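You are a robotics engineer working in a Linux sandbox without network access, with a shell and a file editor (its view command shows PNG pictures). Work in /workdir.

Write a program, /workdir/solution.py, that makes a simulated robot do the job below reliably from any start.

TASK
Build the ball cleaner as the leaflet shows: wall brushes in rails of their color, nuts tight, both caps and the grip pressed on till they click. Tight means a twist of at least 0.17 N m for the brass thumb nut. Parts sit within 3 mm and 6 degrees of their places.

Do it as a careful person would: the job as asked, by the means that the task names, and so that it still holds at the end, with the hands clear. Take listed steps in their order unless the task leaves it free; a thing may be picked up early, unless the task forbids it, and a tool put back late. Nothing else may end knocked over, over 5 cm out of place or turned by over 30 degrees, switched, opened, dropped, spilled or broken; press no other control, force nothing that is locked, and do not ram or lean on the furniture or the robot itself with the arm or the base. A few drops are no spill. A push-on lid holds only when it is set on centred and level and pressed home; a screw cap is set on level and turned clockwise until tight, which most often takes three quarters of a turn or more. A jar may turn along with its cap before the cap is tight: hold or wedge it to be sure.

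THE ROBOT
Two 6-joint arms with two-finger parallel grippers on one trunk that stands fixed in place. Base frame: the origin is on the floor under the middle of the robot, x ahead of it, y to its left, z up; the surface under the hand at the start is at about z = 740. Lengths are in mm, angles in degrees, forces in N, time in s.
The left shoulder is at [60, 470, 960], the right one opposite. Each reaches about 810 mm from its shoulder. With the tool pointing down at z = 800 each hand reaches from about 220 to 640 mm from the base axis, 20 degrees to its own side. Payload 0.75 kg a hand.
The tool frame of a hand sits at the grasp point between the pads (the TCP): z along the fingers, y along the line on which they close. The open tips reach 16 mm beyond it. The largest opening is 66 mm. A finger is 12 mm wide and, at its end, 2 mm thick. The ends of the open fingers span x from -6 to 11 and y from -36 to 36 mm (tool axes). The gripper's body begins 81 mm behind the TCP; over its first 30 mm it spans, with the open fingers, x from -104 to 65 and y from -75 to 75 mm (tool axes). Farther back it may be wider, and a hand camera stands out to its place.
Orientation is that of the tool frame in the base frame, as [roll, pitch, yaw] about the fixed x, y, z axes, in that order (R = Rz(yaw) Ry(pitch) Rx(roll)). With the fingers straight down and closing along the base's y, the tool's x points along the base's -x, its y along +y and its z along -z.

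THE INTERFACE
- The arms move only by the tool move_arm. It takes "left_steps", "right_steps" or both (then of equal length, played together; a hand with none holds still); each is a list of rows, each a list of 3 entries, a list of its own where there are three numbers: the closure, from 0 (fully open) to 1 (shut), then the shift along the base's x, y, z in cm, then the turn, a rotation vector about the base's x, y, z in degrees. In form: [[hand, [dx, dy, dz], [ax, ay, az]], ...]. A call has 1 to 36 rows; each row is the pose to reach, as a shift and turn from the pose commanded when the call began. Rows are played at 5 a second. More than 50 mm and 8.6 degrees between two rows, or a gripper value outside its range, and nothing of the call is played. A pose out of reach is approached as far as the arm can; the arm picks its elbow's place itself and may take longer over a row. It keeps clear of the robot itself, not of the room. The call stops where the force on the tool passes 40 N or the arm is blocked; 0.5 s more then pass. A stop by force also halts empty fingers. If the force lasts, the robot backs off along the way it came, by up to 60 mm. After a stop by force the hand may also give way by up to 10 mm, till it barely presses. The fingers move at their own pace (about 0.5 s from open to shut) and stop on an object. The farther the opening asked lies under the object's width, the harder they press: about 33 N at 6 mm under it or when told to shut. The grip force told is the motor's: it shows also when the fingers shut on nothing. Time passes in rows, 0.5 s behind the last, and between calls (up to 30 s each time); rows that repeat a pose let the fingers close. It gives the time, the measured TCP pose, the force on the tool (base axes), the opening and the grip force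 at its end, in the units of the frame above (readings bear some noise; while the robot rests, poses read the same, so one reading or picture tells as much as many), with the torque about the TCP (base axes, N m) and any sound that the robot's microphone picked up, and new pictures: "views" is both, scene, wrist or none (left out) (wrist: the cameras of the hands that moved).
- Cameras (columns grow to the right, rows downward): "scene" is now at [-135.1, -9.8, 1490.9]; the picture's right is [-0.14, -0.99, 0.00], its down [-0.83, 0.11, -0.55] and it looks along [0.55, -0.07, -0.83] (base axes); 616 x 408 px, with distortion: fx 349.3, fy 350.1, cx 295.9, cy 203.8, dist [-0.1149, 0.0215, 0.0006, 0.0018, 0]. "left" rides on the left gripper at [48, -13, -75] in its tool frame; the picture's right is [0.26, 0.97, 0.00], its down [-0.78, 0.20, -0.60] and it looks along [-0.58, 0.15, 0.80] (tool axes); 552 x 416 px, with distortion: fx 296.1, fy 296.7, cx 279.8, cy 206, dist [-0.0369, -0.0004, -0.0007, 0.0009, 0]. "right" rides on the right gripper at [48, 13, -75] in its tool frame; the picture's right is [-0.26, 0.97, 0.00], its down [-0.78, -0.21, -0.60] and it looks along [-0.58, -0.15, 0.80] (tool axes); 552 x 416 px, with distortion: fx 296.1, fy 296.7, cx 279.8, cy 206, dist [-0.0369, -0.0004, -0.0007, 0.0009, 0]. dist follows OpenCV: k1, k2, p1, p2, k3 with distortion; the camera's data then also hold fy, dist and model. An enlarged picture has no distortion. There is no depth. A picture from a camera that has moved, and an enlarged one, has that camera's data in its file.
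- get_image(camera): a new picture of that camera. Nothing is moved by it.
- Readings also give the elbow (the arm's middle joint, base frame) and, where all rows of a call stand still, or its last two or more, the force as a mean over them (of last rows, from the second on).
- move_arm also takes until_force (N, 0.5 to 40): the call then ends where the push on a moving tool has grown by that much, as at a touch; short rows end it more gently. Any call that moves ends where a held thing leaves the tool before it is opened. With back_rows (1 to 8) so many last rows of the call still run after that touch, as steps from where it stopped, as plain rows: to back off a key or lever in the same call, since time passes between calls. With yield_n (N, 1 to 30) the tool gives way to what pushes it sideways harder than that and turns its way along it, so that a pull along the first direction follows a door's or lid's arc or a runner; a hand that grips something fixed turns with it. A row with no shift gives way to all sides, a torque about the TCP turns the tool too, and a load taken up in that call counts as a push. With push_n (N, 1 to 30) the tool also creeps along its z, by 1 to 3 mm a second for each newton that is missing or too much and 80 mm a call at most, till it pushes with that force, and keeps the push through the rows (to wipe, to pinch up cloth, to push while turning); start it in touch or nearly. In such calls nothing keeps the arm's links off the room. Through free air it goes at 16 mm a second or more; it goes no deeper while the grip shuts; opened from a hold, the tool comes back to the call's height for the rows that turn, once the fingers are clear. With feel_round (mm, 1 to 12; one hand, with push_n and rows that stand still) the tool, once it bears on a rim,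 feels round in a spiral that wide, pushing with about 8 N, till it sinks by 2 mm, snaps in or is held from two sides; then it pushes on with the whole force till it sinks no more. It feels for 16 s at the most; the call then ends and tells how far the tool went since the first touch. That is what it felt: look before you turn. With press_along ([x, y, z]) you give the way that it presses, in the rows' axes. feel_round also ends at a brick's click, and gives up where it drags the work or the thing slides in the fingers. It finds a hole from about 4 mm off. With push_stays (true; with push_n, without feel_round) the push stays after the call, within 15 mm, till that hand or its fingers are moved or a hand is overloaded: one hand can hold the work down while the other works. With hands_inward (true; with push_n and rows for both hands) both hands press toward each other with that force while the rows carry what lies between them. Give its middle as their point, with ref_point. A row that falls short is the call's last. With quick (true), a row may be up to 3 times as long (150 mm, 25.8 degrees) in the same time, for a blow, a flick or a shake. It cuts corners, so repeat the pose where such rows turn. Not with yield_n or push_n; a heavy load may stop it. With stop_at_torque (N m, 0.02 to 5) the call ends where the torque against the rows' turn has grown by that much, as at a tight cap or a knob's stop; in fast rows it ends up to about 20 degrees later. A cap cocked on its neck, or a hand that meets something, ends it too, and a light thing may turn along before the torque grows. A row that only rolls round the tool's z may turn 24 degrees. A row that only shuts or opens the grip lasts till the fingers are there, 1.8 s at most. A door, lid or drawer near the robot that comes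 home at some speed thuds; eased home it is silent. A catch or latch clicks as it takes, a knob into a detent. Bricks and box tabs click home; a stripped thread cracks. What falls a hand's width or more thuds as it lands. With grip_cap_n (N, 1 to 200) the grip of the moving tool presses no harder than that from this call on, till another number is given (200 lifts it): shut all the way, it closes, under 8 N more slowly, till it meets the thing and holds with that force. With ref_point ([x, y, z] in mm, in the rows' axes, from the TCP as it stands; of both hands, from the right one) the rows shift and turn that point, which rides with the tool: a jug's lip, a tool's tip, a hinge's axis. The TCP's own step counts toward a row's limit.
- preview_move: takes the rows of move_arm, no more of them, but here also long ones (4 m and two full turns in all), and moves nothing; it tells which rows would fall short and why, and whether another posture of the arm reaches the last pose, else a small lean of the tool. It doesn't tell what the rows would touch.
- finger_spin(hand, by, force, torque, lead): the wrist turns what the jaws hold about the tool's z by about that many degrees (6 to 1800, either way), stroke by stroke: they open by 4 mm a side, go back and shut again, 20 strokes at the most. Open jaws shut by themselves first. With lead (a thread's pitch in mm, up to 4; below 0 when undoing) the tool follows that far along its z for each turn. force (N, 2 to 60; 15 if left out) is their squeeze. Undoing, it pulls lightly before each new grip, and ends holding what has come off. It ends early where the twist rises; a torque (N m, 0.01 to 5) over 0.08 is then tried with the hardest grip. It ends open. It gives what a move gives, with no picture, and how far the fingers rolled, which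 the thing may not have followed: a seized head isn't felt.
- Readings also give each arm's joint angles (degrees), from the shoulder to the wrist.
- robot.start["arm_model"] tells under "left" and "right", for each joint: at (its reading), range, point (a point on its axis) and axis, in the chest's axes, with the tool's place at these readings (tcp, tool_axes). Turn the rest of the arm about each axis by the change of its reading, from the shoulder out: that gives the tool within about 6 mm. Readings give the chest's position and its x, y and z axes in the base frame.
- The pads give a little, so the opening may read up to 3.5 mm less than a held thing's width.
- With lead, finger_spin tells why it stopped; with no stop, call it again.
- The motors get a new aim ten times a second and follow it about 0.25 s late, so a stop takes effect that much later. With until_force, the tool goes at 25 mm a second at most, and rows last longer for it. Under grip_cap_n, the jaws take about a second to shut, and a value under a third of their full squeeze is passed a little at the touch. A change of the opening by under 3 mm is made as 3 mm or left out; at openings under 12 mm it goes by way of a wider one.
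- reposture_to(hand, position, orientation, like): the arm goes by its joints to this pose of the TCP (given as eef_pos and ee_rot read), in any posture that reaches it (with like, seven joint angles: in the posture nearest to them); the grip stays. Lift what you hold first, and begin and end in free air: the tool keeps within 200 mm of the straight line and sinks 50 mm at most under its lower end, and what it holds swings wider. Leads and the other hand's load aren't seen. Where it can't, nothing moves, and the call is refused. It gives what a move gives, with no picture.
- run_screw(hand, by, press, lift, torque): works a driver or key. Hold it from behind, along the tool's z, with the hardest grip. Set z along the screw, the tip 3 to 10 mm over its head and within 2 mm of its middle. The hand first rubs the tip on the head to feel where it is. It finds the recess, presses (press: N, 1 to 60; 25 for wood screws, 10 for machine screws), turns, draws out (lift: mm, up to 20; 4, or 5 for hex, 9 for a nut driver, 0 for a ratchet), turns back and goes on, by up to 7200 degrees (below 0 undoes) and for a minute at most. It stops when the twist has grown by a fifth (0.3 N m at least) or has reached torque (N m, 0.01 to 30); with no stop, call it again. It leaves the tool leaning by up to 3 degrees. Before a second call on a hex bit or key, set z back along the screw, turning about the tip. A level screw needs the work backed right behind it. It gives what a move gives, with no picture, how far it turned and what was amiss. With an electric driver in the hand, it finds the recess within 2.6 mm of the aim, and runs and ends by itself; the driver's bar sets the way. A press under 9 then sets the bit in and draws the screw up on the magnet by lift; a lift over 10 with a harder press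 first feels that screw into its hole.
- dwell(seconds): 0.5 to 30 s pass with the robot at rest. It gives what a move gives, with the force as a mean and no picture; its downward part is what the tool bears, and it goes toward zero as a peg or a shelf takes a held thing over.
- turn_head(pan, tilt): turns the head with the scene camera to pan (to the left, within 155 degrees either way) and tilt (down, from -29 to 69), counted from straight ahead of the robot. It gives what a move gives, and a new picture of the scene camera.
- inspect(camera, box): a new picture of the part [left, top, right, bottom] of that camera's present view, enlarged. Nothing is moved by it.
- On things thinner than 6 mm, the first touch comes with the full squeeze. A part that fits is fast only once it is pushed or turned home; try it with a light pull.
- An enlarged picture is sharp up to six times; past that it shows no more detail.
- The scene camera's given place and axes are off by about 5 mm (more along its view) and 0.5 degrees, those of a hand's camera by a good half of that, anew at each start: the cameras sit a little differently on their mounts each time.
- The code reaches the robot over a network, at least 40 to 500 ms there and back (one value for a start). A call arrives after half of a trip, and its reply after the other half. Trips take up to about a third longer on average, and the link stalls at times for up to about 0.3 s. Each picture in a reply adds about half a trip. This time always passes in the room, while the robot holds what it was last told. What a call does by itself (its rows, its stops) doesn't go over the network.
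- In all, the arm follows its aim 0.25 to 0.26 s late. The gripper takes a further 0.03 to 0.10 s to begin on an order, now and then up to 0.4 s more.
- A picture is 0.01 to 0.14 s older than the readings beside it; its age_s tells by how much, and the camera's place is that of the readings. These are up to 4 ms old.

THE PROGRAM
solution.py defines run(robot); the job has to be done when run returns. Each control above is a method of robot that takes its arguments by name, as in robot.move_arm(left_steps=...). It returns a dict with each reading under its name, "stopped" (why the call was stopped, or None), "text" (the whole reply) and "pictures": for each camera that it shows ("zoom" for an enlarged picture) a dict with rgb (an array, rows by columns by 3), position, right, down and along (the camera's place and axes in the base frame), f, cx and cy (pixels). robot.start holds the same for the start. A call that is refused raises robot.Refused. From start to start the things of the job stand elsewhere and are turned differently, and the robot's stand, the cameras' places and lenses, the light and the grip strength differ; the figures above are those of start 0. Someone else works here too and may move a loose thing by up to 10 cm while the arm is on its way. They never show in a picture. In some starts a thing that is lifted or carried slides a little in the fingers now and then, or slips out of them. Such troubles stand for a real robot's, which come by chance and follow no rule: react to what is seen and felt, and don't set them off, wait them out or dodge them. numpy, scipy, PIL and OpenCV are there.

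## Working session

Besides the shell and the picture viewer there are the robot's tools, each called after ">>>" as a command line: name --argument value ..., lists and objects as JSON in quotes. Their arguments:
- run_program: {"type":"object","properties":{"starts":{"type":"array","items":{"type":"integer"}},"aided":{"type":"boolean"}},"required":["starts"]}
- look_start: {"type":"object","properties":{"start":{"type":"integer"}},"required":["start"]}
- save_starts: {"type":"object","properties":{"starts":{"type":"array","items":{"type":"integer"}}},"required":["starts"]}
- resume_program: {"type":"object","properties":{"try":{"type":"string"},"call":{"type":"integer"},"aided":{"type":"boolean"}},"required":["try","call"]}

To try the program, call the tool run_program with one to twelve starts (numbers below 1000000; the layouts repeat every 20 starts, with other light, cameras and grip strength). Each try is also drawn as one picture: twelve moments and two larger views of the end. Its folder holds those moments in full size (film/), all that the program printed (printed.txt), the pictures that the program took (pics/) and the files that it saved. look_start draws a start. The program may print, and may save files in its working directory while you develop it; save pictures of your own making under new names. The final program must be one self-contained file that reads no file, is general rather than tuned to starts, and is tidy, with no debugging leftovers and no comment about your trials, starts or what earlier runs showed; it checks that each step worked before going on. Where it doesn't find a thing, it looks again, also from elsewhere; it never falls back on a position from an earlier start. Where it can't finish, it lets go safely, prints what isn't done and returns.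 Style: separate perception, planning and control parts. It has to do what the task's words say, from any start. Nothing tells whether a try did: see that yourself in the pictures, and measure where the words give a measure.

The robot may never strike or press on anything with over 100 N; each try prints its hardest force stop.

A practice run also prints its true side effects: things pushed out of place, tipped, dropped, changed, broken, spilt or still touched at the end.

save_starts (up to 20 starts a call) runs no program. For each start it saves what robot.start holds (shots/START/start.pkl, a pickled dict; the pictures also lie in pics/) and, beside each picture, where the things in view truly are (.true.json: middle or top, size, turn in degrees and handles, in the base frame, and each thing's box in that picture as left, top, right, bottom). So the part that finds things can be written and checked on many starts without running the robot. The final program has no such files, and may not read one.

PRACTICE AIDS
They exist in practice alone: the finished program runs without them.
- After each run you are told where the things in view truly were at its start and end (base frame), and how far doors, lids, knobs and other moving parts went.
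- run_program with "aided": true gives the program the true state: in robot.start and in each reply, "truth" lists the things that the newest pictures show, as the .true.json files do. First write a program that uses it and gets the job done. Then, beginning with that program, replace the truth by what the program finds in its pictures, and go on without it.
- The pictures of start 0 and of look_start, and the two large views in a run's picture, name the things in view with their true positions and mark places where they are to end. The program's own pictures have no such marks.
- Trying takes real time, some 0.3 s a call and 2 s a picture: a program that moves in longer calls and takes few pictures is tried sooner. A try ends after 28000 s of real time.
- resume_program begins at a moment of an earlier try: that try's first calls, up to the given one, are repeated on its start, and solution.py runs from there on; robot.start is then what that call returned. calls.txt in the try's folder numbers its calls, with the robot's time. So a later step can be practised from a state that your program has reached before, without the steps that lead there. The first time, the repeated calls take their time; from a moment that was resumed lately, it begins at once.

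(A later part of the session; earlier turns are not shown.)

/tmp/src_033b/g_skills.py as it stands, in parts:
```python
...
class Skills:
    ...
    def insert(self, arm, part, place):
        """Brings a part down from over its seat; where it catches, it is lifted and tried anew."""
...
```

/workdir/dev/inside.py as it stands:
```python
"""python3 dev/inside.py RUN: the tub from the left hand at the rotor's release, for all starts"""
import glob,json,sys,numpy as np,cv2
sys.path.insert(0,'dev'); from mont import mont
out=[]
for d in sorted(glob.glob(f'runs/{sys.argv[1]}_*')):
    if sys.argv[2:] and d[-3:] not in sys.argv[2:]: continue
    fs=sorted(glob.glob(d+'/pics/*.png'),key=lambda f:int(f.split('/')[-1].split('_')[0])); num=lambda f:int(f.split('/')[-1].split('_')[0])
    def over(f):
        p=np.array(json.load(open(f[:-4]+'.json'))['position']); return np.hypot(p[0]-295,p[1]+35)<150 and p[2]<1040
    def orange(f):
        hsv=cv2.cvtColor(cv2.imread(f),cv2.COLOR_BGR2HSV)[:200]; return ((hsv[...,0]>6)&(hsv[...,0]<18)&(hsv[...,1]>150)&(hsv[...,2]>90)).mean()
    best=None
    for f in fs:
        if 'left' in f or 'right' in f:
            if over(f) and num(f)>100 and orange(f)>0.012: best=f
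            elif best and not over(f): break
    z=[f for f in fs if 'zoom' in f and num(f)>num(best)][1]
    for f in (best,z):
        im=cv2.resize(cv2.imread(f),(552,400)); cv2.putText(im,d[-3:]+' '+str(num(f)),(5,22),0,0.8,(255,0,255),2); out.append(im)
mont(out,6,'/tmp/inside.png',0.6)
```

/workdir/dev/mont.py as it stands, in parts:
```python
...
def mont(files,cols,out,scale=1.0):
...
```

View /tmp/t.png

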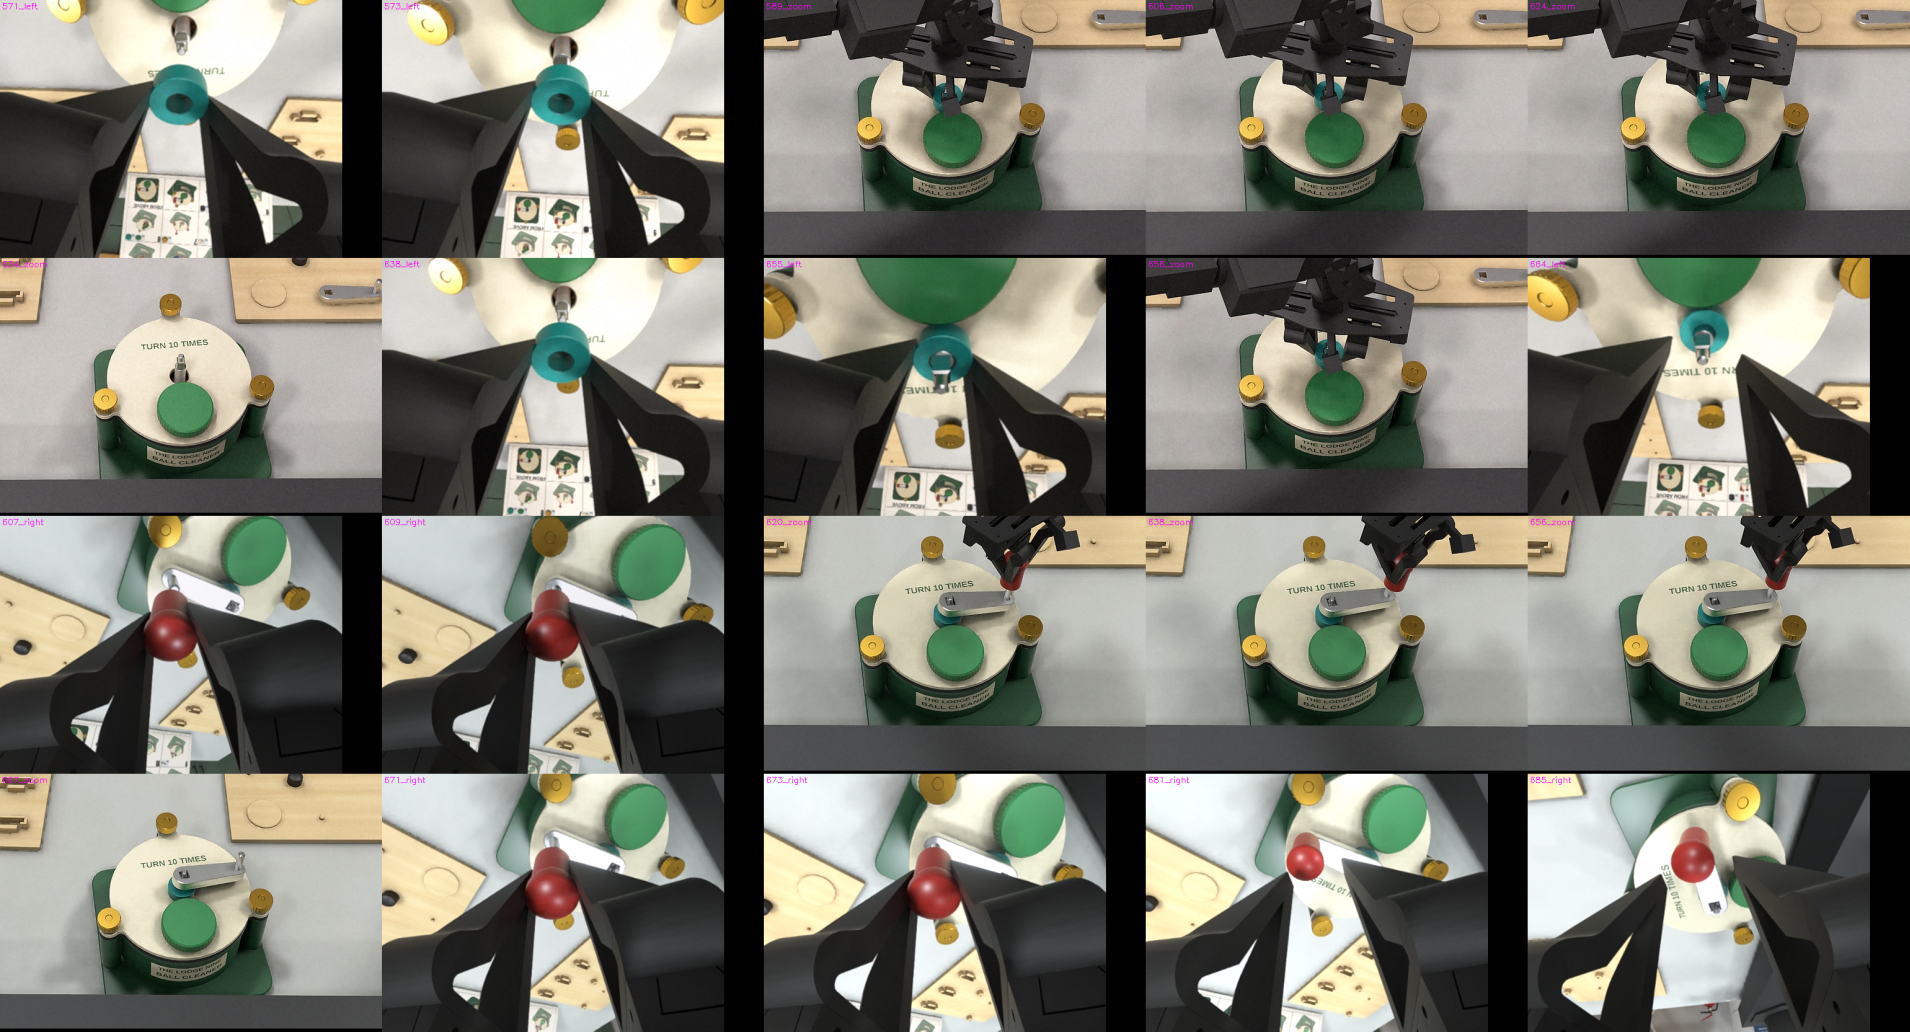

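>>> run_program --starts '[212,213,214,215,216,217,218,219,1220,1221,1222,1223]'

```text
start 212: the program ran to its end; ended at 1169 s after 673 calls; force stops 0; side effects: none; picture: runs/034_start212/film.png
truly, at the start (base frame, mm): ball cleaner tub middle [482.0, 1.0, 791.0], turned -85.0 degrees; round floor brush middle [595.0, 355.0, 761.0], turned -89.0 degrees; red wall brush middle [454.0, 174.0, 779.0], turned -89.0 degrees; red wall brush middle [594.0, 178.0, 779.0], turned -89.0 degrees; blue wall brush middle [524.0, 176.0, 779.0], turned -89.0 degrees; blue wall brush middle [664.0, 179.0, 779.0], turned -89.0 degrees; paddle rotor middle [464.0, 281.0, 793.0], turned -29.0 degrees; seal ring middle [605.0, 355.0, 763.0], turned -89.0 degrees; teal bushing middle [461.0, 394.0, 758.0], turned -89.0 degrees; ball cleaner lid middle [615.0, -342.0, 769.0], turned -90.0 degrees; crank arm middle [465.0, -275.0, 767.0], turned -90.0 degrees; brass thumb nut middle [675.0, -155.0, 757.0], turned -90.0 degrees; brass thumb nut middle [610.0, -155.0, 757.0], turned -90.0 degrees; brass thumb nut middle [545.0, -155.0, 757.0], turned -90.0 degrees; green port cap middle [472.0, -168.0, 755.0], turned -90.0 degrees; black shaft cap middle [530.0, -218.0, 757.0], turned -90.0 degrees
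truly, at the end (base frame, mm): ball cleaner tub middle [310.0, -42.0, 791.0], turned -80.0 degrees; paddle rotor middle [298.0, -45.0, 824.0], turned -80.0 degrees; seal ring middle [319.0, -41.0, 820.0], turned -80.0 degrees; teal bushing middle [309.0, -43.0, 833.0], turned -113.0 degrees; ball cleaner lid middle [318.0, -40.0, 831.0], turned -80.0 degrees; crank arm middle [314.0, -74.0, 864.0], turned -80.0 degrees; brass thumb nut middle [394.0, -27.0, 837.0], turned -152.0 degrees; brass thumb nut middle [293.0, -129.0, 837.0], turned -68.0 degrees; brass thumb nut middle [264.0, 34.0, 837.0], turned -93.0 degrees; green port cap middle [263.0, -50.0, 839.0], turned -60.0 degrees; black shaft cap middle [309.0, -44.0, 868.0], turned -41.0 degrees; red crank grip middle [320.0, -107.0, 877.0], turned -57.0 degrees; cleaner brush board middle [560.0, 292.0, 752.0], turned -89.0 degrees; cleaner lid board middle [568.0, -281.0, 752.0], turned -90.0 degrees
Trouble: the seal ring is not where it was.
The ball cleaner is built.

start 213: the program ran to its end; ended at 1102 s after 728 calls; force stops 0; side effects: none; picture: runs/034_start213/film.png
truly, at the start (base frame, mm): ball cleaner tub middle [507.0, 4.0, 791.0], turned -86.0 degrees; round floor brush middle [590.0, 360.0, 761.0], turned -88.0 degrees; red wall brush middle [451.0, 178.0, 779.0], turned -88.0 degrees; red wall brush middle [591.0, 183.0, 779.0], turned -88.0 degrees; blue wall brush middle [521.0, 180.0, 779.0], turned -88.0 degrees; blue wall brush middle [661.0, 185.0, 779.0], turned -88.0 degrees; paddle rotor middle [460.0, 285.0, 793.0], turned -28.0 degrees; seal ring middle [601.0, 360.0, 763.0], turned -88.0 degrees; teal bushing middle [456.0, 399.0,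 758.0], turned -88.0 degrees; ball cleaner lid middle [615.0, -342.0, 769.0], turned -90.0 degrees; crank arm middle [465.0, -274.0, 767.0], turned -90.0 degrees; brass thumb nut middle [675.0, -155.0, 757.0], turned -90.0 degrees; brass thumb nut middle [610.0, -155.0, 757.0], turned -90.0 degrees; brass thumb nut middle [545.0, -155.0, 757.0], turned -90.0 degrees; green port cap middle [472.0, -168.0, 755.0], turned -90.0 degrees; black shaft cap middle [530.0, -218.0, 757.0], turned -90.0 degrees
truly, at the end (base frame, mm): ball cleaner tub middle [300.0, -39.0, 791.0], turned -85.0 degrees; paddle rotor middle [287.0, -41.0, 824.0], turned -86.0 degrees; seal ring middle [307.0, -38.0, 820.0], turned -85.0 degrees; teal bushing middle [298.0, -40.0, 833.0], turned -124.0 degrees; ball cleaner lid middle [308.0, -39.0, 831.0], turned -85.0 degrees; crank arm middle [300.0, -72.0, 864.0], turned -86.0 degrees; brass thumb nut middle [385.0, -31.0, 837.0], turned -54.0 degrees; brass thumb nut middle [275.0, -124.0, 837.0], turned -135.0 degrees; brass thumb nut middle [260.0, 41.0, 837.0], turned -97.0 degrees; green port cap middle [252.0, -43.0, 839.0], turned -65.0 degrees; black shaft cap middle [298.0, -42.0, 868.0], turned -46.0 degrees; red crank grip middle [302.0, -106.0, 876.0], turned -42.0 degrees; cleaner brush board middle [555.0, 298.0, 752.0], turned -88.0 degrees; cleaner lid board middle [565.0, -281.0, 752.0], turned -90.0 degrees
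Trouble: the bushing does not go in.
The ball cleaner is built.

start 214: the program ran to its end; ended at 973 s after 626 calls; force stops 0; side effects: none; picture: runs/034_start214/film.png
truly, at the start (base frame, mm): ball cleaner tub middle [529.0, 17.0, 791.0], turned -94.0 degrees; round floor brush middle [601.0, 373.0, 761.0], turned -90.0 degrees; red wall brush middle [455.0, 197.0, 779.0], turned -90.0 degrees; red wall brush middle [595.0, 196.0, 779.0], turned -90.0 degrees; blue wall brush middle [525.0, 197.0, 779.0], turned -90.0 degrees; blue wall brush middle [665.0, 196.0, 779.0], turned -90.0 degrees; paddle rotor middle [468.0, 303.0, 793.0], turned -30.0 degrees; seal ring middle [611.0, 373.0, 763.0], turned -90.0 degrees; teal bushing middle [468.0, 417.0, 758.0], turned -90.0 degrees; ball cleaner lid middle [615.0, -342.0, 769.0], turned -90.0 degrees; crank arm middle [465.0, -275.0, 767.0], turned -90.0 degrees; brass thumb nut middle [675.0, -155.0, 757.0], turned -90.0 degrees; brass thumb nut middle [610.0, -155.0, 757.0], turned -90.0 degrees; brass thumb nut middle [545.0, -155.0, 757.0], turned -90.0 degrees; green port cap middle [472.0, -168.0, 755.0], turned -90.0 degrees; black shaft cap middle [530.0, -218.0, 757.0], turned -90.0 degrees
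truly, at the end (base frame, mm): ball cleaner tub middle [291.0, -39.0, 791.0], turned -86.0 degrees; paddle rotor middle [279.0, -41.0, 824.0], turned -86.0 degrees; seal ring middle [300.0, -39.0, 820.0], turned -86.0 degrees; teal bushing middle [289.0, -40.0, 833.0], turned -118.0 degrees; ball cleaner lid middle [299.0, -39.0, 831.0], turned -86.0 degrees; crank arm middle [292.0, -71.0, 864.0], turned -86.0 degrees; brass thumb nut middle [377.0, -33.0, 837.0], turned -152.0 degrees; brass thumb nut middle [265.0, -124.0, 837.0], turned -144.0 degrees; brass thumb nut middle [252.0, 41.0, 837.0], turned -108.0 degrees; green port cap middle [243.0, -42.0, 839.0], turned -66.0 degrees; black shaft cap middle [289.0, -42.0, 868.0], turned -47.0 degrees; red crank grip middle [294.0, -105.0, 877.0], turned -24.0 degrees; cleaner brush board middle [564.0, 312.0, 752.0], turned -90.0 degrees; cleaner lid board middle [567.0, -281.0, 752.0], turned -90.0 degrees
The ball cleaner is built.

start 215: the program ran to its end; ended at 1282 s after 668 calls; force stops 0; side effects: none; picture: runs/034_start215/film.png
truly, at the start (base frame, mm): ball cleaner tub middle [488.0, 14.0, 791.0], turned -90.0 degrees; round floor brush middle [597.0, 375.0, 761.0], turned -89.0 degrees; red wall brush middle [455.0, 196.0, 779.0], turned -89.0 degrees; red wall brush middle [595.0, 198.0, 779.0], turned -89.0 degrees; blue wall brush middle [525.0, 197.0, 779.0], turned -89.0 degrees; blue wall brush middle [665.0, 198.0, 779.0], turned -89.0 degrees; paddle rotor middle [466.0, 302.0, 793.0], turned -29.0 degrees; seal ring middle [608.0, 375.0, 763.0], turned -89.0 degrees; teal bushing middle [464.0, 416.0, 758.0], turned -89.0 degrees; ball cleaner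 lid middle [615.0, -342.0, 769.0], turned -90.0 degrees; crank arm middle [465.0, -275.0, 767.0], turned -90.0 degrees; brass thumb nut middle [675.0, -155.0, 757.0], turned -90.0 degrees; brass thumb nut middle [610.0, -155.0, 757.0], turned -90.0 degrees; brass thumb nut middle [545.0, -155.0, 757.0], turned -90.0 degrees; green port cap middle [472.0, -168.0, 755.0], turned -90.0 degrees; black shaft cap middle [530.0, -218.0, 757.0], turned -90.0 degrees
truly, at the end (base frame, mm): ball cleaner tub middle [288.0, -31.0, 791.0], turned -83.0 degrees; paddle rotor middle [275.0, -33.0, 824.0], turned -85.0 degrees; seal ring middle [295.0, -30.0, 820.0], turned -83.0 degrees; teal bushing middle [285.0, -32.0, 833.0], turned -97.0 degrees; ball cleaner lid middle [296.0, -30.0, 831.0], turned -83.0 degrees; crank arm middle [288.0, -63.0, 865.0], turned -85.0 degrees; brass thumb nut middle [373.0, -21.0, 837.0], turned -2.0 degrees; brass thumb nut middle [265.0, -117.0, 837.0], turned -53.0 degrees; brass thumb nut middle [245.0, 47.0, 837.0], turned -97.0 degrees; green port cap middle [240.0, -36.0, 839.0], turned -63.0 degrees; black shaft cap middle [285.0, -33.0, 868.0], turned -45.0 degrees; red crank grip middle [291.0, -96.0, 877.0], turned -48.0 degrees; cleaner brush board middle [561.0, 312.0, 752.0], turned -90.0 degrees; cleaner lid board middle [566.0, -281.0, 752.0], turned -90.0 degrees
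Trouble: the lid slipped out of the fingers.
The ball cleaner is built.

start 216: the program ran to its end; ended at 995 s after 646 calls; force stops 0; side effects: none; picture: runs/034_start216/film.png
truly, at the start (base frame, mm): ball cleaner tub middle [501.0, 27.0, 791.0], turned -89.0 degrees; round floor brush middle [599.0, 362.0, 761.0], turned -89.0 degrees; red wall brush middle [456.0, 184.0, 779.0], turned -89.0 degrees; red wall brush middle [596.0, 185.0, 779.0], turned -89.0 degrees; blue wall brush middle [526.0, 185.0, 779.0], turned -89.0 degrees; blue wall brush middle [666.0, 186.0, 779.0], turned -89.0 degrees; paddle rotor middle [468.0, 290.0, 793.0], turned -29.0 degrees; seal ring middle [610.0, 362.0, 763.0], turned -89.0 degrees; teal bushing middle [466.0, 404.0, 758.0], turned -89.0 degrees; ball cleaner lid middle [615.0, -342.0, 769.0], turned -90.0 degrees; crank arm middle [465.0, -274.0, 767.0], turned -90.0 degrees; brass thumb nut middle [675.0, -155.0, 757.0], turned -90.0 degrees; brass thumb nut middle [610.0, -155.0, 757.0], turned -90.0 degrees; brass thumb nut middle [545.0, -155.0, 757.0], turned -90.0 degrees; green port cap middle [472.0, -168.0, 755.0], turned -90.0 degrees; black shaft cap middle [530.0, -218.0, 757.0], turned -90.0 degrees
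truly, at the end (base frame, mm): ball cleaner tub middle [291.0, -38.0, 791.0], turned -82.0 degrees; paddle rotor middle [279.0, -40.0, 824.0], turned -82.0 degrees; seal ring middle [298.0, -37.0, 820.0], turned -83.0 degrees; teal bushing middle [289.0, -39.0, 833.0], turned -116.0 degrees; ball cleaner lid middle [299.0, -37.0, 831.0], turned -83.0 degrees; crank arm middle [294.0, -69.0, 865.0], turned -82.0 degrees; brass thumb nut middle [376.0, -27.0, 837.0], turned -149.0 degrees; brass thumb nut middle [270.0, -125.0, 837.0], turned -137.0 degrees; brass thumb nut middle [248.0, 39.0, 837.0], turned -125.0 degrees; green port cap middle [244.0, -44.0, 839.0], turned -62.0 degrees; black shaft cap middle [290.0, -40.0, 868.0], turned -45.0 degrees; red crank grip middle [299.0, -102.0, 877.0], turned -61.0 degrees; cleaner brush board middle [564.0, 301.0, 752.0], turned -89.0 degrees; cleaner lid board middle [568.0, -281.0, 752.0], turned -90.0 degrees
The ball cleaner is built.

start 217: the program ran to its end; ended at 1113 s after 686 calls; force stops 0; side effects: none; picture: runs/034_start217/film.png
truly, at the start (base frame, mm): ball cleaner tub middle [509.0, 8.0, 791.0], turned -85.0 degrees; round floor brush middle [601.0, 361.0, 761.0], turned -90.0 degrees; red wall brush middle [457.0, 183.0, 779.0], turned -90.0 degrees; red wall brush middle [597.0, 184.0, 779.0], turned -90.0 degrees; blue wall brush middle [527.0, 183.0, 779.0], turned -90.0 degrees; blue wall brush middle [667.0, 184.0, 779.0], turned -90.0 degrees; paddle rotor middle [470.0, 290.0, 793.0], turned -30.0 degrees; seal ring middle [612.0, 360.0, 763.0], turned -90.0 degrees; teal bushing middle [468.0, 403.0, 758.0], turned -90.0 degrees; ball cleaner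 lid middle [615.0, -342.0, 769.0], turned -90.0 degrees; crank arm middle [465.0, -275.0, 767.0], turned -90.0 degrees; brass thumb nut middle [675.0, -155.0, 757.0], turned -90.0 degrees; brass thumb nut middle [610.0, -155.0, 757.0], turned -90.0 degrees; brass thumb nut middle [545.0, -155.0, 757.0], turned -90.0 degrees; green port cap middle [472.0, -168.0, 755.0], turned -90.0 degrees; black shaft cap middle [530.0, -218.0, 757.0], turned -90.0 degrees
truly, at the end (base frame, mm): ball cleaner tub middle [300.0, -43.0, 791.0], turned -85.0 degrees; paddle rotor middle [288.0, -45.0, 824.0], turned -84.0 degrees; seal ring middle [309.0, -42.0, 820.0], turned -85.0 degrees; teal bushing middle [298.0, -43.0, 833.0], turned -121.0 degrees; ball cleaner lid middle [308.0, -42.0, 831.0], turned -85.0 degrees; crank arm middle [301.0, -75.0, 865.0], turned -84.0 degrees; brass thumb nut middle [385.0, -35.0, 837.0], turned -51.0 degrees; brass thumb nut middle [276.0, -129.0, 837.0], turned -133.0 degrees; brass thumb nut middle [260.0, 36.0, 837.0], turned -79.0 degrees; green port cap middle [252.0, -47.0, 839.0], turned -64.0 degrees; black shaft cap middle [298.0, -45.0, 868.0], turned -46.0 degrees; red crank grip middle [304.0, -108.0, 878.0], turned -43.0 degrees; cleaner lid board middle [567.0, -281.0, 752.0], turned -90.0 degrees; cleaner brush board middle [567.0, 299.0, 752.0], turned -90.0 degrees
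Trouble: the lid slipped out of the fingers.
The ball cleaner is built.

start 218: the program ran to its end; ended at 1012 s after 648 calls; force stops 0; side effects: none; picture: runs/034_start218/film.png
truly, at the start (base frame, mm): ball cleaner tub middle [539.0, -2.0, 791.0], turned -94.0 degrees; round floor brush middle [599.0, 341.0, 761.0], turned -91.0 degrees; red wall brush middle [452.0, 167.0, 779.0], turned -91.0 degrees; red wall brush middle [592.0, 165.0, 779.0], turned -91.0 degrees; blue wall brush middle [522.0, 166.0, 779.0], turned -91.0 degrees; blue wall brush middle [662.0, 163.0, 779.0], turned -91.0 degrees; paddle rotor middle [466.0, 273.0, 793.0], turned -31.0 degrees; seal ring middle [609.0, 341.0, 763.0], turned -91.0 degrees; teal bushing middle [467.0, 386.0, 758.0], turned -91.0 degrees; ball cleaner lid middle [615.0, -342.0, 769.0], turned -90.0 degrees; crank arm middle [465.0, -274.0, 767.0], turned -90.0 degrees; brass thumb nut middle [675.0, -155.0, 757.0], turned -90.0 degrees; brass thumb nut middle [610.0, -155.0, 757.0], turned -90.0 degrees; brass thumb nut middle [545.0, -155.0, 757.0], turned -90.0 degrees; green port cap middle [472.0, -168.0, 755.0], turned -90.0 degrees; black shaft cap middle [530.0, -218.0, 757.0], turned -90.0 degrees
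truly, at the end (base frame, mm): ball cleaner tub middle [297.0, -38.0, 791.0], turned -82.0 degrees; paddle rotor middle [285.0, -40.0, 824.0], turned -83.0 degrees; seal ring middle [305.0, -37.0, 820.0], turned -82.0 degrees; teal bushing middle [295.0, -38.0, 833.0], turned 103.0 degrees; ball cleaner lid middle [306.0, -37.0, 831.0], turned -83.0 degrees; crank arm middle [299.0, -69.0, 865.0], turned -83.0 degrees; brass thumb nut middle [382.0, -27.0, 837.0], turned -149.0 degrees; brass thumb nut middle [276.0, -124.0, 837.0], turned -72.0 degrees; brass thumb nut middle [254.0, 40.0, 837.0], turned -94.0 degrees; green port cap middle [250.0, -44.0, 839.0], turned -62.0 degrees; black shaft cap middle [295.0, -40.0, 868.0], turned -45.0 degrees; red crank grip middle [303.0, -102.0, 877.0], turned -39.0 degrees; cleaner brush board middle [561.0, 281.0, 752.0], turned -91.0 degrees; cleaner lid board middle [566.0, -282.0, 752.0], turned -89.0 degrees
The ball cleaner is built.

start 219: the program ran to its end; ended at 1019 s after 627 calls; force stops 0; side effects: none; picture: runs/034_start219/film.png
truly, at the start (base frame, mm): ball cleaner tub middle [535.0, 7.0, 791.0], turned -81.0 degrees; round floor brush middle [605.0, 362.0, 761.0], turned -90.0 degrees; red wall brush middle [460.0, 185.0, 779.0], turned -90.0 degrees; red wall brush middle [600.0, 185.0, 779.0], turned -90.0 degrees; blue wall brush middle [530.0, 185.0, 779.0], turned -90.0 degrees; blue wall brush middle [670.0, 185.0, 779.0], turned -90.0 degrees; paddle rotor middle [473.0, 291.0, 793.0], turned -30.0 degrees; seal ring middle [615.0, 362.0, 763.0], turned -90.0 degrees; teal bushing middle [472.0, 405.0, 758.0], turned -90.0 degrees; ball cleaner lid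 middle [615.0, -342.0, 769.0], turned -90.0 degrees; crank arm middle [465.0, -275.0, 767.0], turned -90.0 degrees; brass thumb nut middle [675.0, -155.0, 757.0], turned -90.0 degrees; brass thumb nut middle [610.0, -155.0, 757.0], turned -90.0 degrees; brass thumb nut middle [545.0, -155.0, 757.0], turned -90.0 degrees; green port cap middle [472.0, -168.0, 755.0], turned -90.0 degrees; black shaft cap middle [530.0, -218.0, 757.0], turned -90.0 degrees
truly, at the end (base frame, mm): ball cleaner tub middle [304.0, -37.0, 791.0], turned -87.0 degrees; paddle rotor middle [292.0, -39.0, 824.0], turned -87.0 degrees; seal ring middle [313.0, -37.0, 820.0], turned -87.0 degrees; teal bushing middle [302.0, -38.0, 833.0], turned -124.0 degrees; ball cleaner lid middle [313.0, -37.0, 831.0], turned -87.0 degrees; crank arm middle [303.0, -70.0, 864.0], turned -87.0 degrees; brass thumb nut middle [389.0, -33.0, 837.0], turned -46.0 degrees; brass thumb nut middle [276.0, -122.0, 837.0], turned -137.0 degrees; brass thumb nut middle [267.0, 43.0, 837.0], turned -83.0 degrees; green port cap middle [256.0, -40.0, 839.0], turned -67.0 degrees; black shaft cap middle [302.0, -40.0, 868.0], turned -48.0 degrees; red crank grip middle [305.0, -103.0, 877.0], turned -24.0 degrees; cleaner brush board middle [569.0, 300.0, 752.0], turned -90.0 degrees; cleaner lid board middle [565.0, -284.0, 752.0], turned -89.0 degrees
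The ball cleaner is built.

start 1220: the program ran to its end; ended at 1131 s after 668 calls; force stops 0; side effects: none; picture: runs/034_start1220/film.png
truly, at the start (base frame, mm): ball cleaner tub middle [515.0, 11.0, 791.0], turned -94.0 degrees; round floor brush middle [605.0, 362.0, 761.0], turned -90.0 degrees; red wall brush middle [460.0, 185.0, 779.0], turned -90.0 degrees; red wall brush middle [600.0, 185.0, 779.0], turned -90.0 degrees; blue wall brush middle [530.0, 185.0, 779.0], turned -90.0 degrees; blue wall brush middle [670.0, 185.0, 779.0], turned -90.0 degrees; paddle rotor middle [473.0, 291.0, 793.0], turned -30.0 degrees; seal ring middle [615.0, 362.0, 763.0], turned -90.0 degrees; teal bushing middle [472.0, 405.0, 758.0], turned -90.0 degrees; ball cleaner lid middle [615.0, -342.0, 769.0], turned -90.0 degrees; crank arm middle [465.0, -275.0, 767.0], turned -90.0 degrees; brass thumb nut middle [675.0, -155.0, 757.0], turned -90.0 degrees; brass thumb nut middle [610.0, -155.0, 757.0], turned -90.0 degrees; brass thumb nut middle [545.0, -155.0, 757.0], turned -90.0 degrees; green port cap middle [472.0, -168.0, 755.0], turned -90.0 degrees; black shaft cap middle [530.0, -218.0, 757.0], turned -90.0 degrees
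truly, at the end (base frame, mm): ball cleaner tub middle [301.0, -50.0, 791.0], turned -90.0 degrees; paddle rotor middle [288.0, -51.0, 824.0], turned -90.0 degrees; seal ring middle [309.0, -49.0, 820.0], turned -90.0 degrees; teal bushing middle [298.0, -51.0, 833.0], turned -124.0 degrees; ball cleaner lid middle [309.0, -50.0, 831.0], turned -91.0 degrees; crank arm middle [298.0, -82.0, 864.0], turned -90.0 degrees; brass thumb nut middle [386.0, -50.0, 837.0], turned -135.0 degrees; brass thumb nut middle [268.0, -132.0, 837.0], turned -159.0 degrees; brass thumb nut middle [269.0, 33.0, 837.0], turned -102.0 degrees; green port cap middle [252.0, -49.0, 839.0], turned -75.0 degrees; black shaft cap middle [298.0, -53.0, 868.0], turned -53.0 degrees; red crank grip middle [298.0, -116.0, 876.0], turned -28.0 degrees; cleaner brush board middle [568.0, 301.0, 752.0], turned -90.0 degrees; cleaner lid board middle [566.0, -282.0, 752.0], turned -89.0 degrees
Trouble: the rotor slipped out of the fingers.
The ball cleaner is built.

start 1221: the program ran to its end; ended at 1005 s after 625 calls; force stops 0; side effects: none; picture: runs/034_start1221/film.png
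truly, at the start (base frame, mm): ball cleaner tub middle [493.0, 20.0, 791.0], turned -96.0 degrees; round floor brush middle [605.0, 362.0, 761.0], turned -90.0 degrees; red wall brush middle [460.0, 185.0, 779.0], turned -90.0 degrees; red wall brush middle [600.0, 185.0, 779.0], turned -90.0 degrees; blue wall brush middle [530.0, 185.0, 779.0], turned -90.0 degrees; blue wall brush middle [670.0, 185.0, 779.0], turned -90.0 degrees; paddle rotor middle [473.0, 291.0, 793.0], turned -30.0 degrees; seal ring middle [615.0, 362.0, 763.0], turned -90.0 degrees; teal bushing middle [472.0, 405.0, 758.0], turned -90.0 degrees; ball cleaner lid middle [615.0, -342.0, 769.0], turned -90.0 degrees; crank arm middle [465.0, -275.0, 767.0], turned -90.0 degrees; brass thumb nut middle [675.0, -155.0, 757.0], turned -90.0 degrees; brass thumb nut middle [610.0, -155.0, 757.0], turned -90.0 degrees; brass thumb nut middle [545.0, -155.0, 757.0], turned -90.0 degrees; green port cap middle [472.0, -168.0, 755.0], turned -90.0 degrees; black shaft cap middle [530.0, -218.0, 757.0], turned -90.0 degrees
truly, at the end (base frame, mm): ball cleaner tub middle [290.0, -36.0, 791.0], turned -85.0 degrees; paddle rotor middle [277.0, -38.0, 824.0], turned -86.0 degrees; seal ring middle [297.0, -35.0, 820.0], turned -85.0 degrees; teal bushing middle [288.0, -37.0, 833.0], turned -102.0 degrees; ball cleaner lid middle [298.0, -35.0, 831.0], turned -85.0 degrees; crank arm middle [290.0, -68.0, 865.0], turned -86.0 degrees; brass thumb nut middle [375.0, -29.0, 837.0], turned -152.0 degrees; brass thumb nut middle [265.0, -121.0, 837.0], turned -134.0 degrees; brass thumb nut middle [250.0, 43.0, 837.0], turned -123.0 degrees; green port cap middle [242.0, -40.0, 840.0], turned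 -65.0 degrees; black shaft cap middle [287.0, -38.0, 868.0], turned -46.0 degrees; red crank grip middle [292.0, -101.0, 877.0], turned -49.0 degrees; cleaner brush board middle [568.0, 301.0, 752.0], turned -90.0 degrees; cleaner lid board middle [568.0, -281.0, 752.0], turned -90.0 degrees
The ball cleaner is built.

start 1222: the program ran to its end; ended at 1000 s after 632 calls; force stops 0; side effects: none; picture: runs/034_start1222/film.png
truly, at the start (base frame, mm): ball cleaner tub middle [500.0, -2.0, 791.0], turned -90.0 degrees; round floor brush middle [589.0, 373.0, 761.0], turned -89.0 degrees; red wall brush middle [448.0, 192.0, 779.0], turned -89.0 degrees; red wall brush middle [588.0, 196.0, 779.0], turned -89.0 degrees; blue wall brush middle [518.0, 194.0, 779.0], turned -89.0 degrees; blue wall brush middle [658.0, 198.0, 779.0], turned -89.0 degrees; paddle rotor middle [459.0, 299.0, 793.0], turned -29.0 degrees; seal ring middle [599.0, 373.0, 763.0], turned -89.0 degrees; teal bushing middle [455.0, 412.0, 758.0], turned -89.0 degrees; ball cleaner lid middle [615.0, -342.0, 769.0], turned -90.0 degrees; crank arm middle [465.0, -275.0, 767.0], turned -90.0 degrees; brass thumb nut middle [675.0, -155.0, 757.0], turned -90.0 degrees; brass thumb nut middle [610.0, -155.0, 757.0], turned -90.0 degrees; brass thumb nut middle [545.0, -155.0, 757.0], turned -90.0 degrees; green port cap middle [472.0, -168.0, 755.0], turned -90.0 degrees; black shaft cap middle [530.0, -218.0, 757.0], turned -90.0 degrees
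truly, at the end (base frame, mm): ball cleaner tub middle [313.0, -44.0, 791.0], turned -80.0 degrees; paddle rotor middle [301.0, -46.0, 824.0], turned -81.0 degrees; seal ring middle [322.0, -43.0, 820.0], turned -80.0 degrees; teal bushing middle [311.0, -44.0, 833.0], turned -120.0 degrees; ball cleaner lid middle [322.0, -42.0, 831.0], turned -80.0 degrees; crank arm middle [316.0, -75.0, 865.0], turned -81.0 degrees; brass thumb nut middle [398.0, -29.0, 837.0], turned -150.0 degrees; brass thumb nut middle [295.0, -131.0, 837.0], turned -70.0 degrees; brass thumb nut middle [267.0, 32.0, 837.0], turned -92.0 degrees; green port cap middle [266.0, -51.0, 839.0], turned -60.0 degrees; black shaft cap middle [311.0, -46.0, 868.0], turned -40.0 degrees; red crank grip middle [321.0, -108.0, 877.0], turned -54.0 degrees; cleaner brush board middle [553.0, 310.0, 752.0], turned -89.0 degrees; cleaner lid board middle [567.0, -281.0, 752.0], turned -90.0 degrees
The ball cleaner is built.

start 1223: the program ran to its end; ended at 1156 s after 663 calls; force stops 0; side effects: none; picture: runs/034_start1223/film.png
truly, at the start (base frame, mm): ball cleaner tub middle [478.0, 12.0, 791.0], turned -92.0 degrees; round floor brush middle [602.0, 363.0, 761.0], turned -90.0 degrees; red wall brush middle [458.0, 186.0, 779.0], turned -90.0 degrees; red wall brush middle [598.0, 186.0, 779.0], turned -90.0 degrees; blue wall brush middle [528.0, 186.0, 779.0], turned -90.0 degrees; blue wall brush middle [668.0, 186.0, 779.0], turned -90.0 degrees; paddle rotor middle [471.0, 292.0, 793.0], turned -30.0 degrees; seal ring middle [613.0, 363.0, 763.0], turned -90.0 degrees; teal bushing middle [469.0, 406.0, 758.0], turned -90.0 degrees; ball cleaner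 lid middle [615.0, -342.0, 769.0], turned -90.0 degrees; crank arm middle [465.0, -275.0, 767.0], turned -90.0 degrees; brass thumb nut middle [675.0, -155.0, 757.0], turned -90.0 degrees; brass thumb nut middle [610.0, -155.0, 757.0], turned -90.0 degrees; brass thumb nut middle [545.0, -155.0, 757.0], turned -90.0 degrees; green port cap middle [472.0, -168.0, 755.0], turned -90.0 degrees; black shaft cap middle [530.0, -218.0, 757.0], turned -90.0 degrees
truly, at the end (base frame, mm): ball cleaner tub middle [292.0, -37.0, 791.0], turned -87.0 degrees; paddle rotor middle [280.0, -38.0, 824.0], turned -87.0 degrees; seal ring middle [300.0, -36.0, 820.0], turned -87.0 degrees; teal bushing middle [290.0, -37.0, 833.0], turned -104.0 degrees; ball cleaner lid middle [300.0, -36.0, 831.0], turned -87.0 degrees; crank arm middle [291.0, -68.0, 865.0], turned -87.0 degrees; brass thumb nut middle [378.0, -32.0, 837.0], turned -55.0 degrees; brass thumb nut middle [265.0, -121.0, 837.0], turned -58.0 degrees; brass thumb nut middle [255.0, 44.0, 837.0], turned -36.0 degrees; green port cap middle [244.0, -39.0, 839.0], turned -67.0 degrees; black shaft cap middle [290.0, -38.0, 868.0], turned -45.0 degrees; red crank grip middle [293.0, -101.0, 877.0], turned -46.0 degrees; cleaner brush board middle [565.0, 302.0, 752.0], turned -90.0 degrees; cleaner lid board middle [566.0, -281.0, 752.0], turned -90.0 degrees
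Trouble: the lid slipped out of the fingers.
The ball cleaner is built.
```

```bash
cd /workdir; sed -i 's/d\[-3:\]/d.split("start")[1]/g' dev/inside.py; python3 dev/inside.py 034; python3 - <<'EOF'
import glob,sys,cv2
sys.path.insert(0,'dev'); from mont import mont
num=lambda f:int(f.split('/')[-1].split('_')[0]); out=[]
for s in (212,215,217,1220,1223):
    fs=sorted(glob.glob(f'runs/034_start{s}/pics/*.png'),key=num)
    sc=[i for i,f in enumerate(fs) if 'scene' in f and num(f)>5]; print(s,[num(fs[i]) for i in sc])
    i=sc[0]; nxt=[f for f in fs[i+1:] if 'zoom' not in f][0]
    for f in (fs[i-2],fs[i-1],fs[i],nxt):
        im=cv2.imread(f)
        if 'scene' in f: im=im[110:340,130:480]
        im=cv2.resize(im,(552,400)); cv2.putText(im,f'{s} {num(f)}',(5,22),0,0.8,(255,0,255),2); out.append(im)
mont(out,4,'/tmp/t.png',0.7)
EOF
```

```text
212 [258]
215 [242]
217 [258]
1220 [189]
1223 [243]
```

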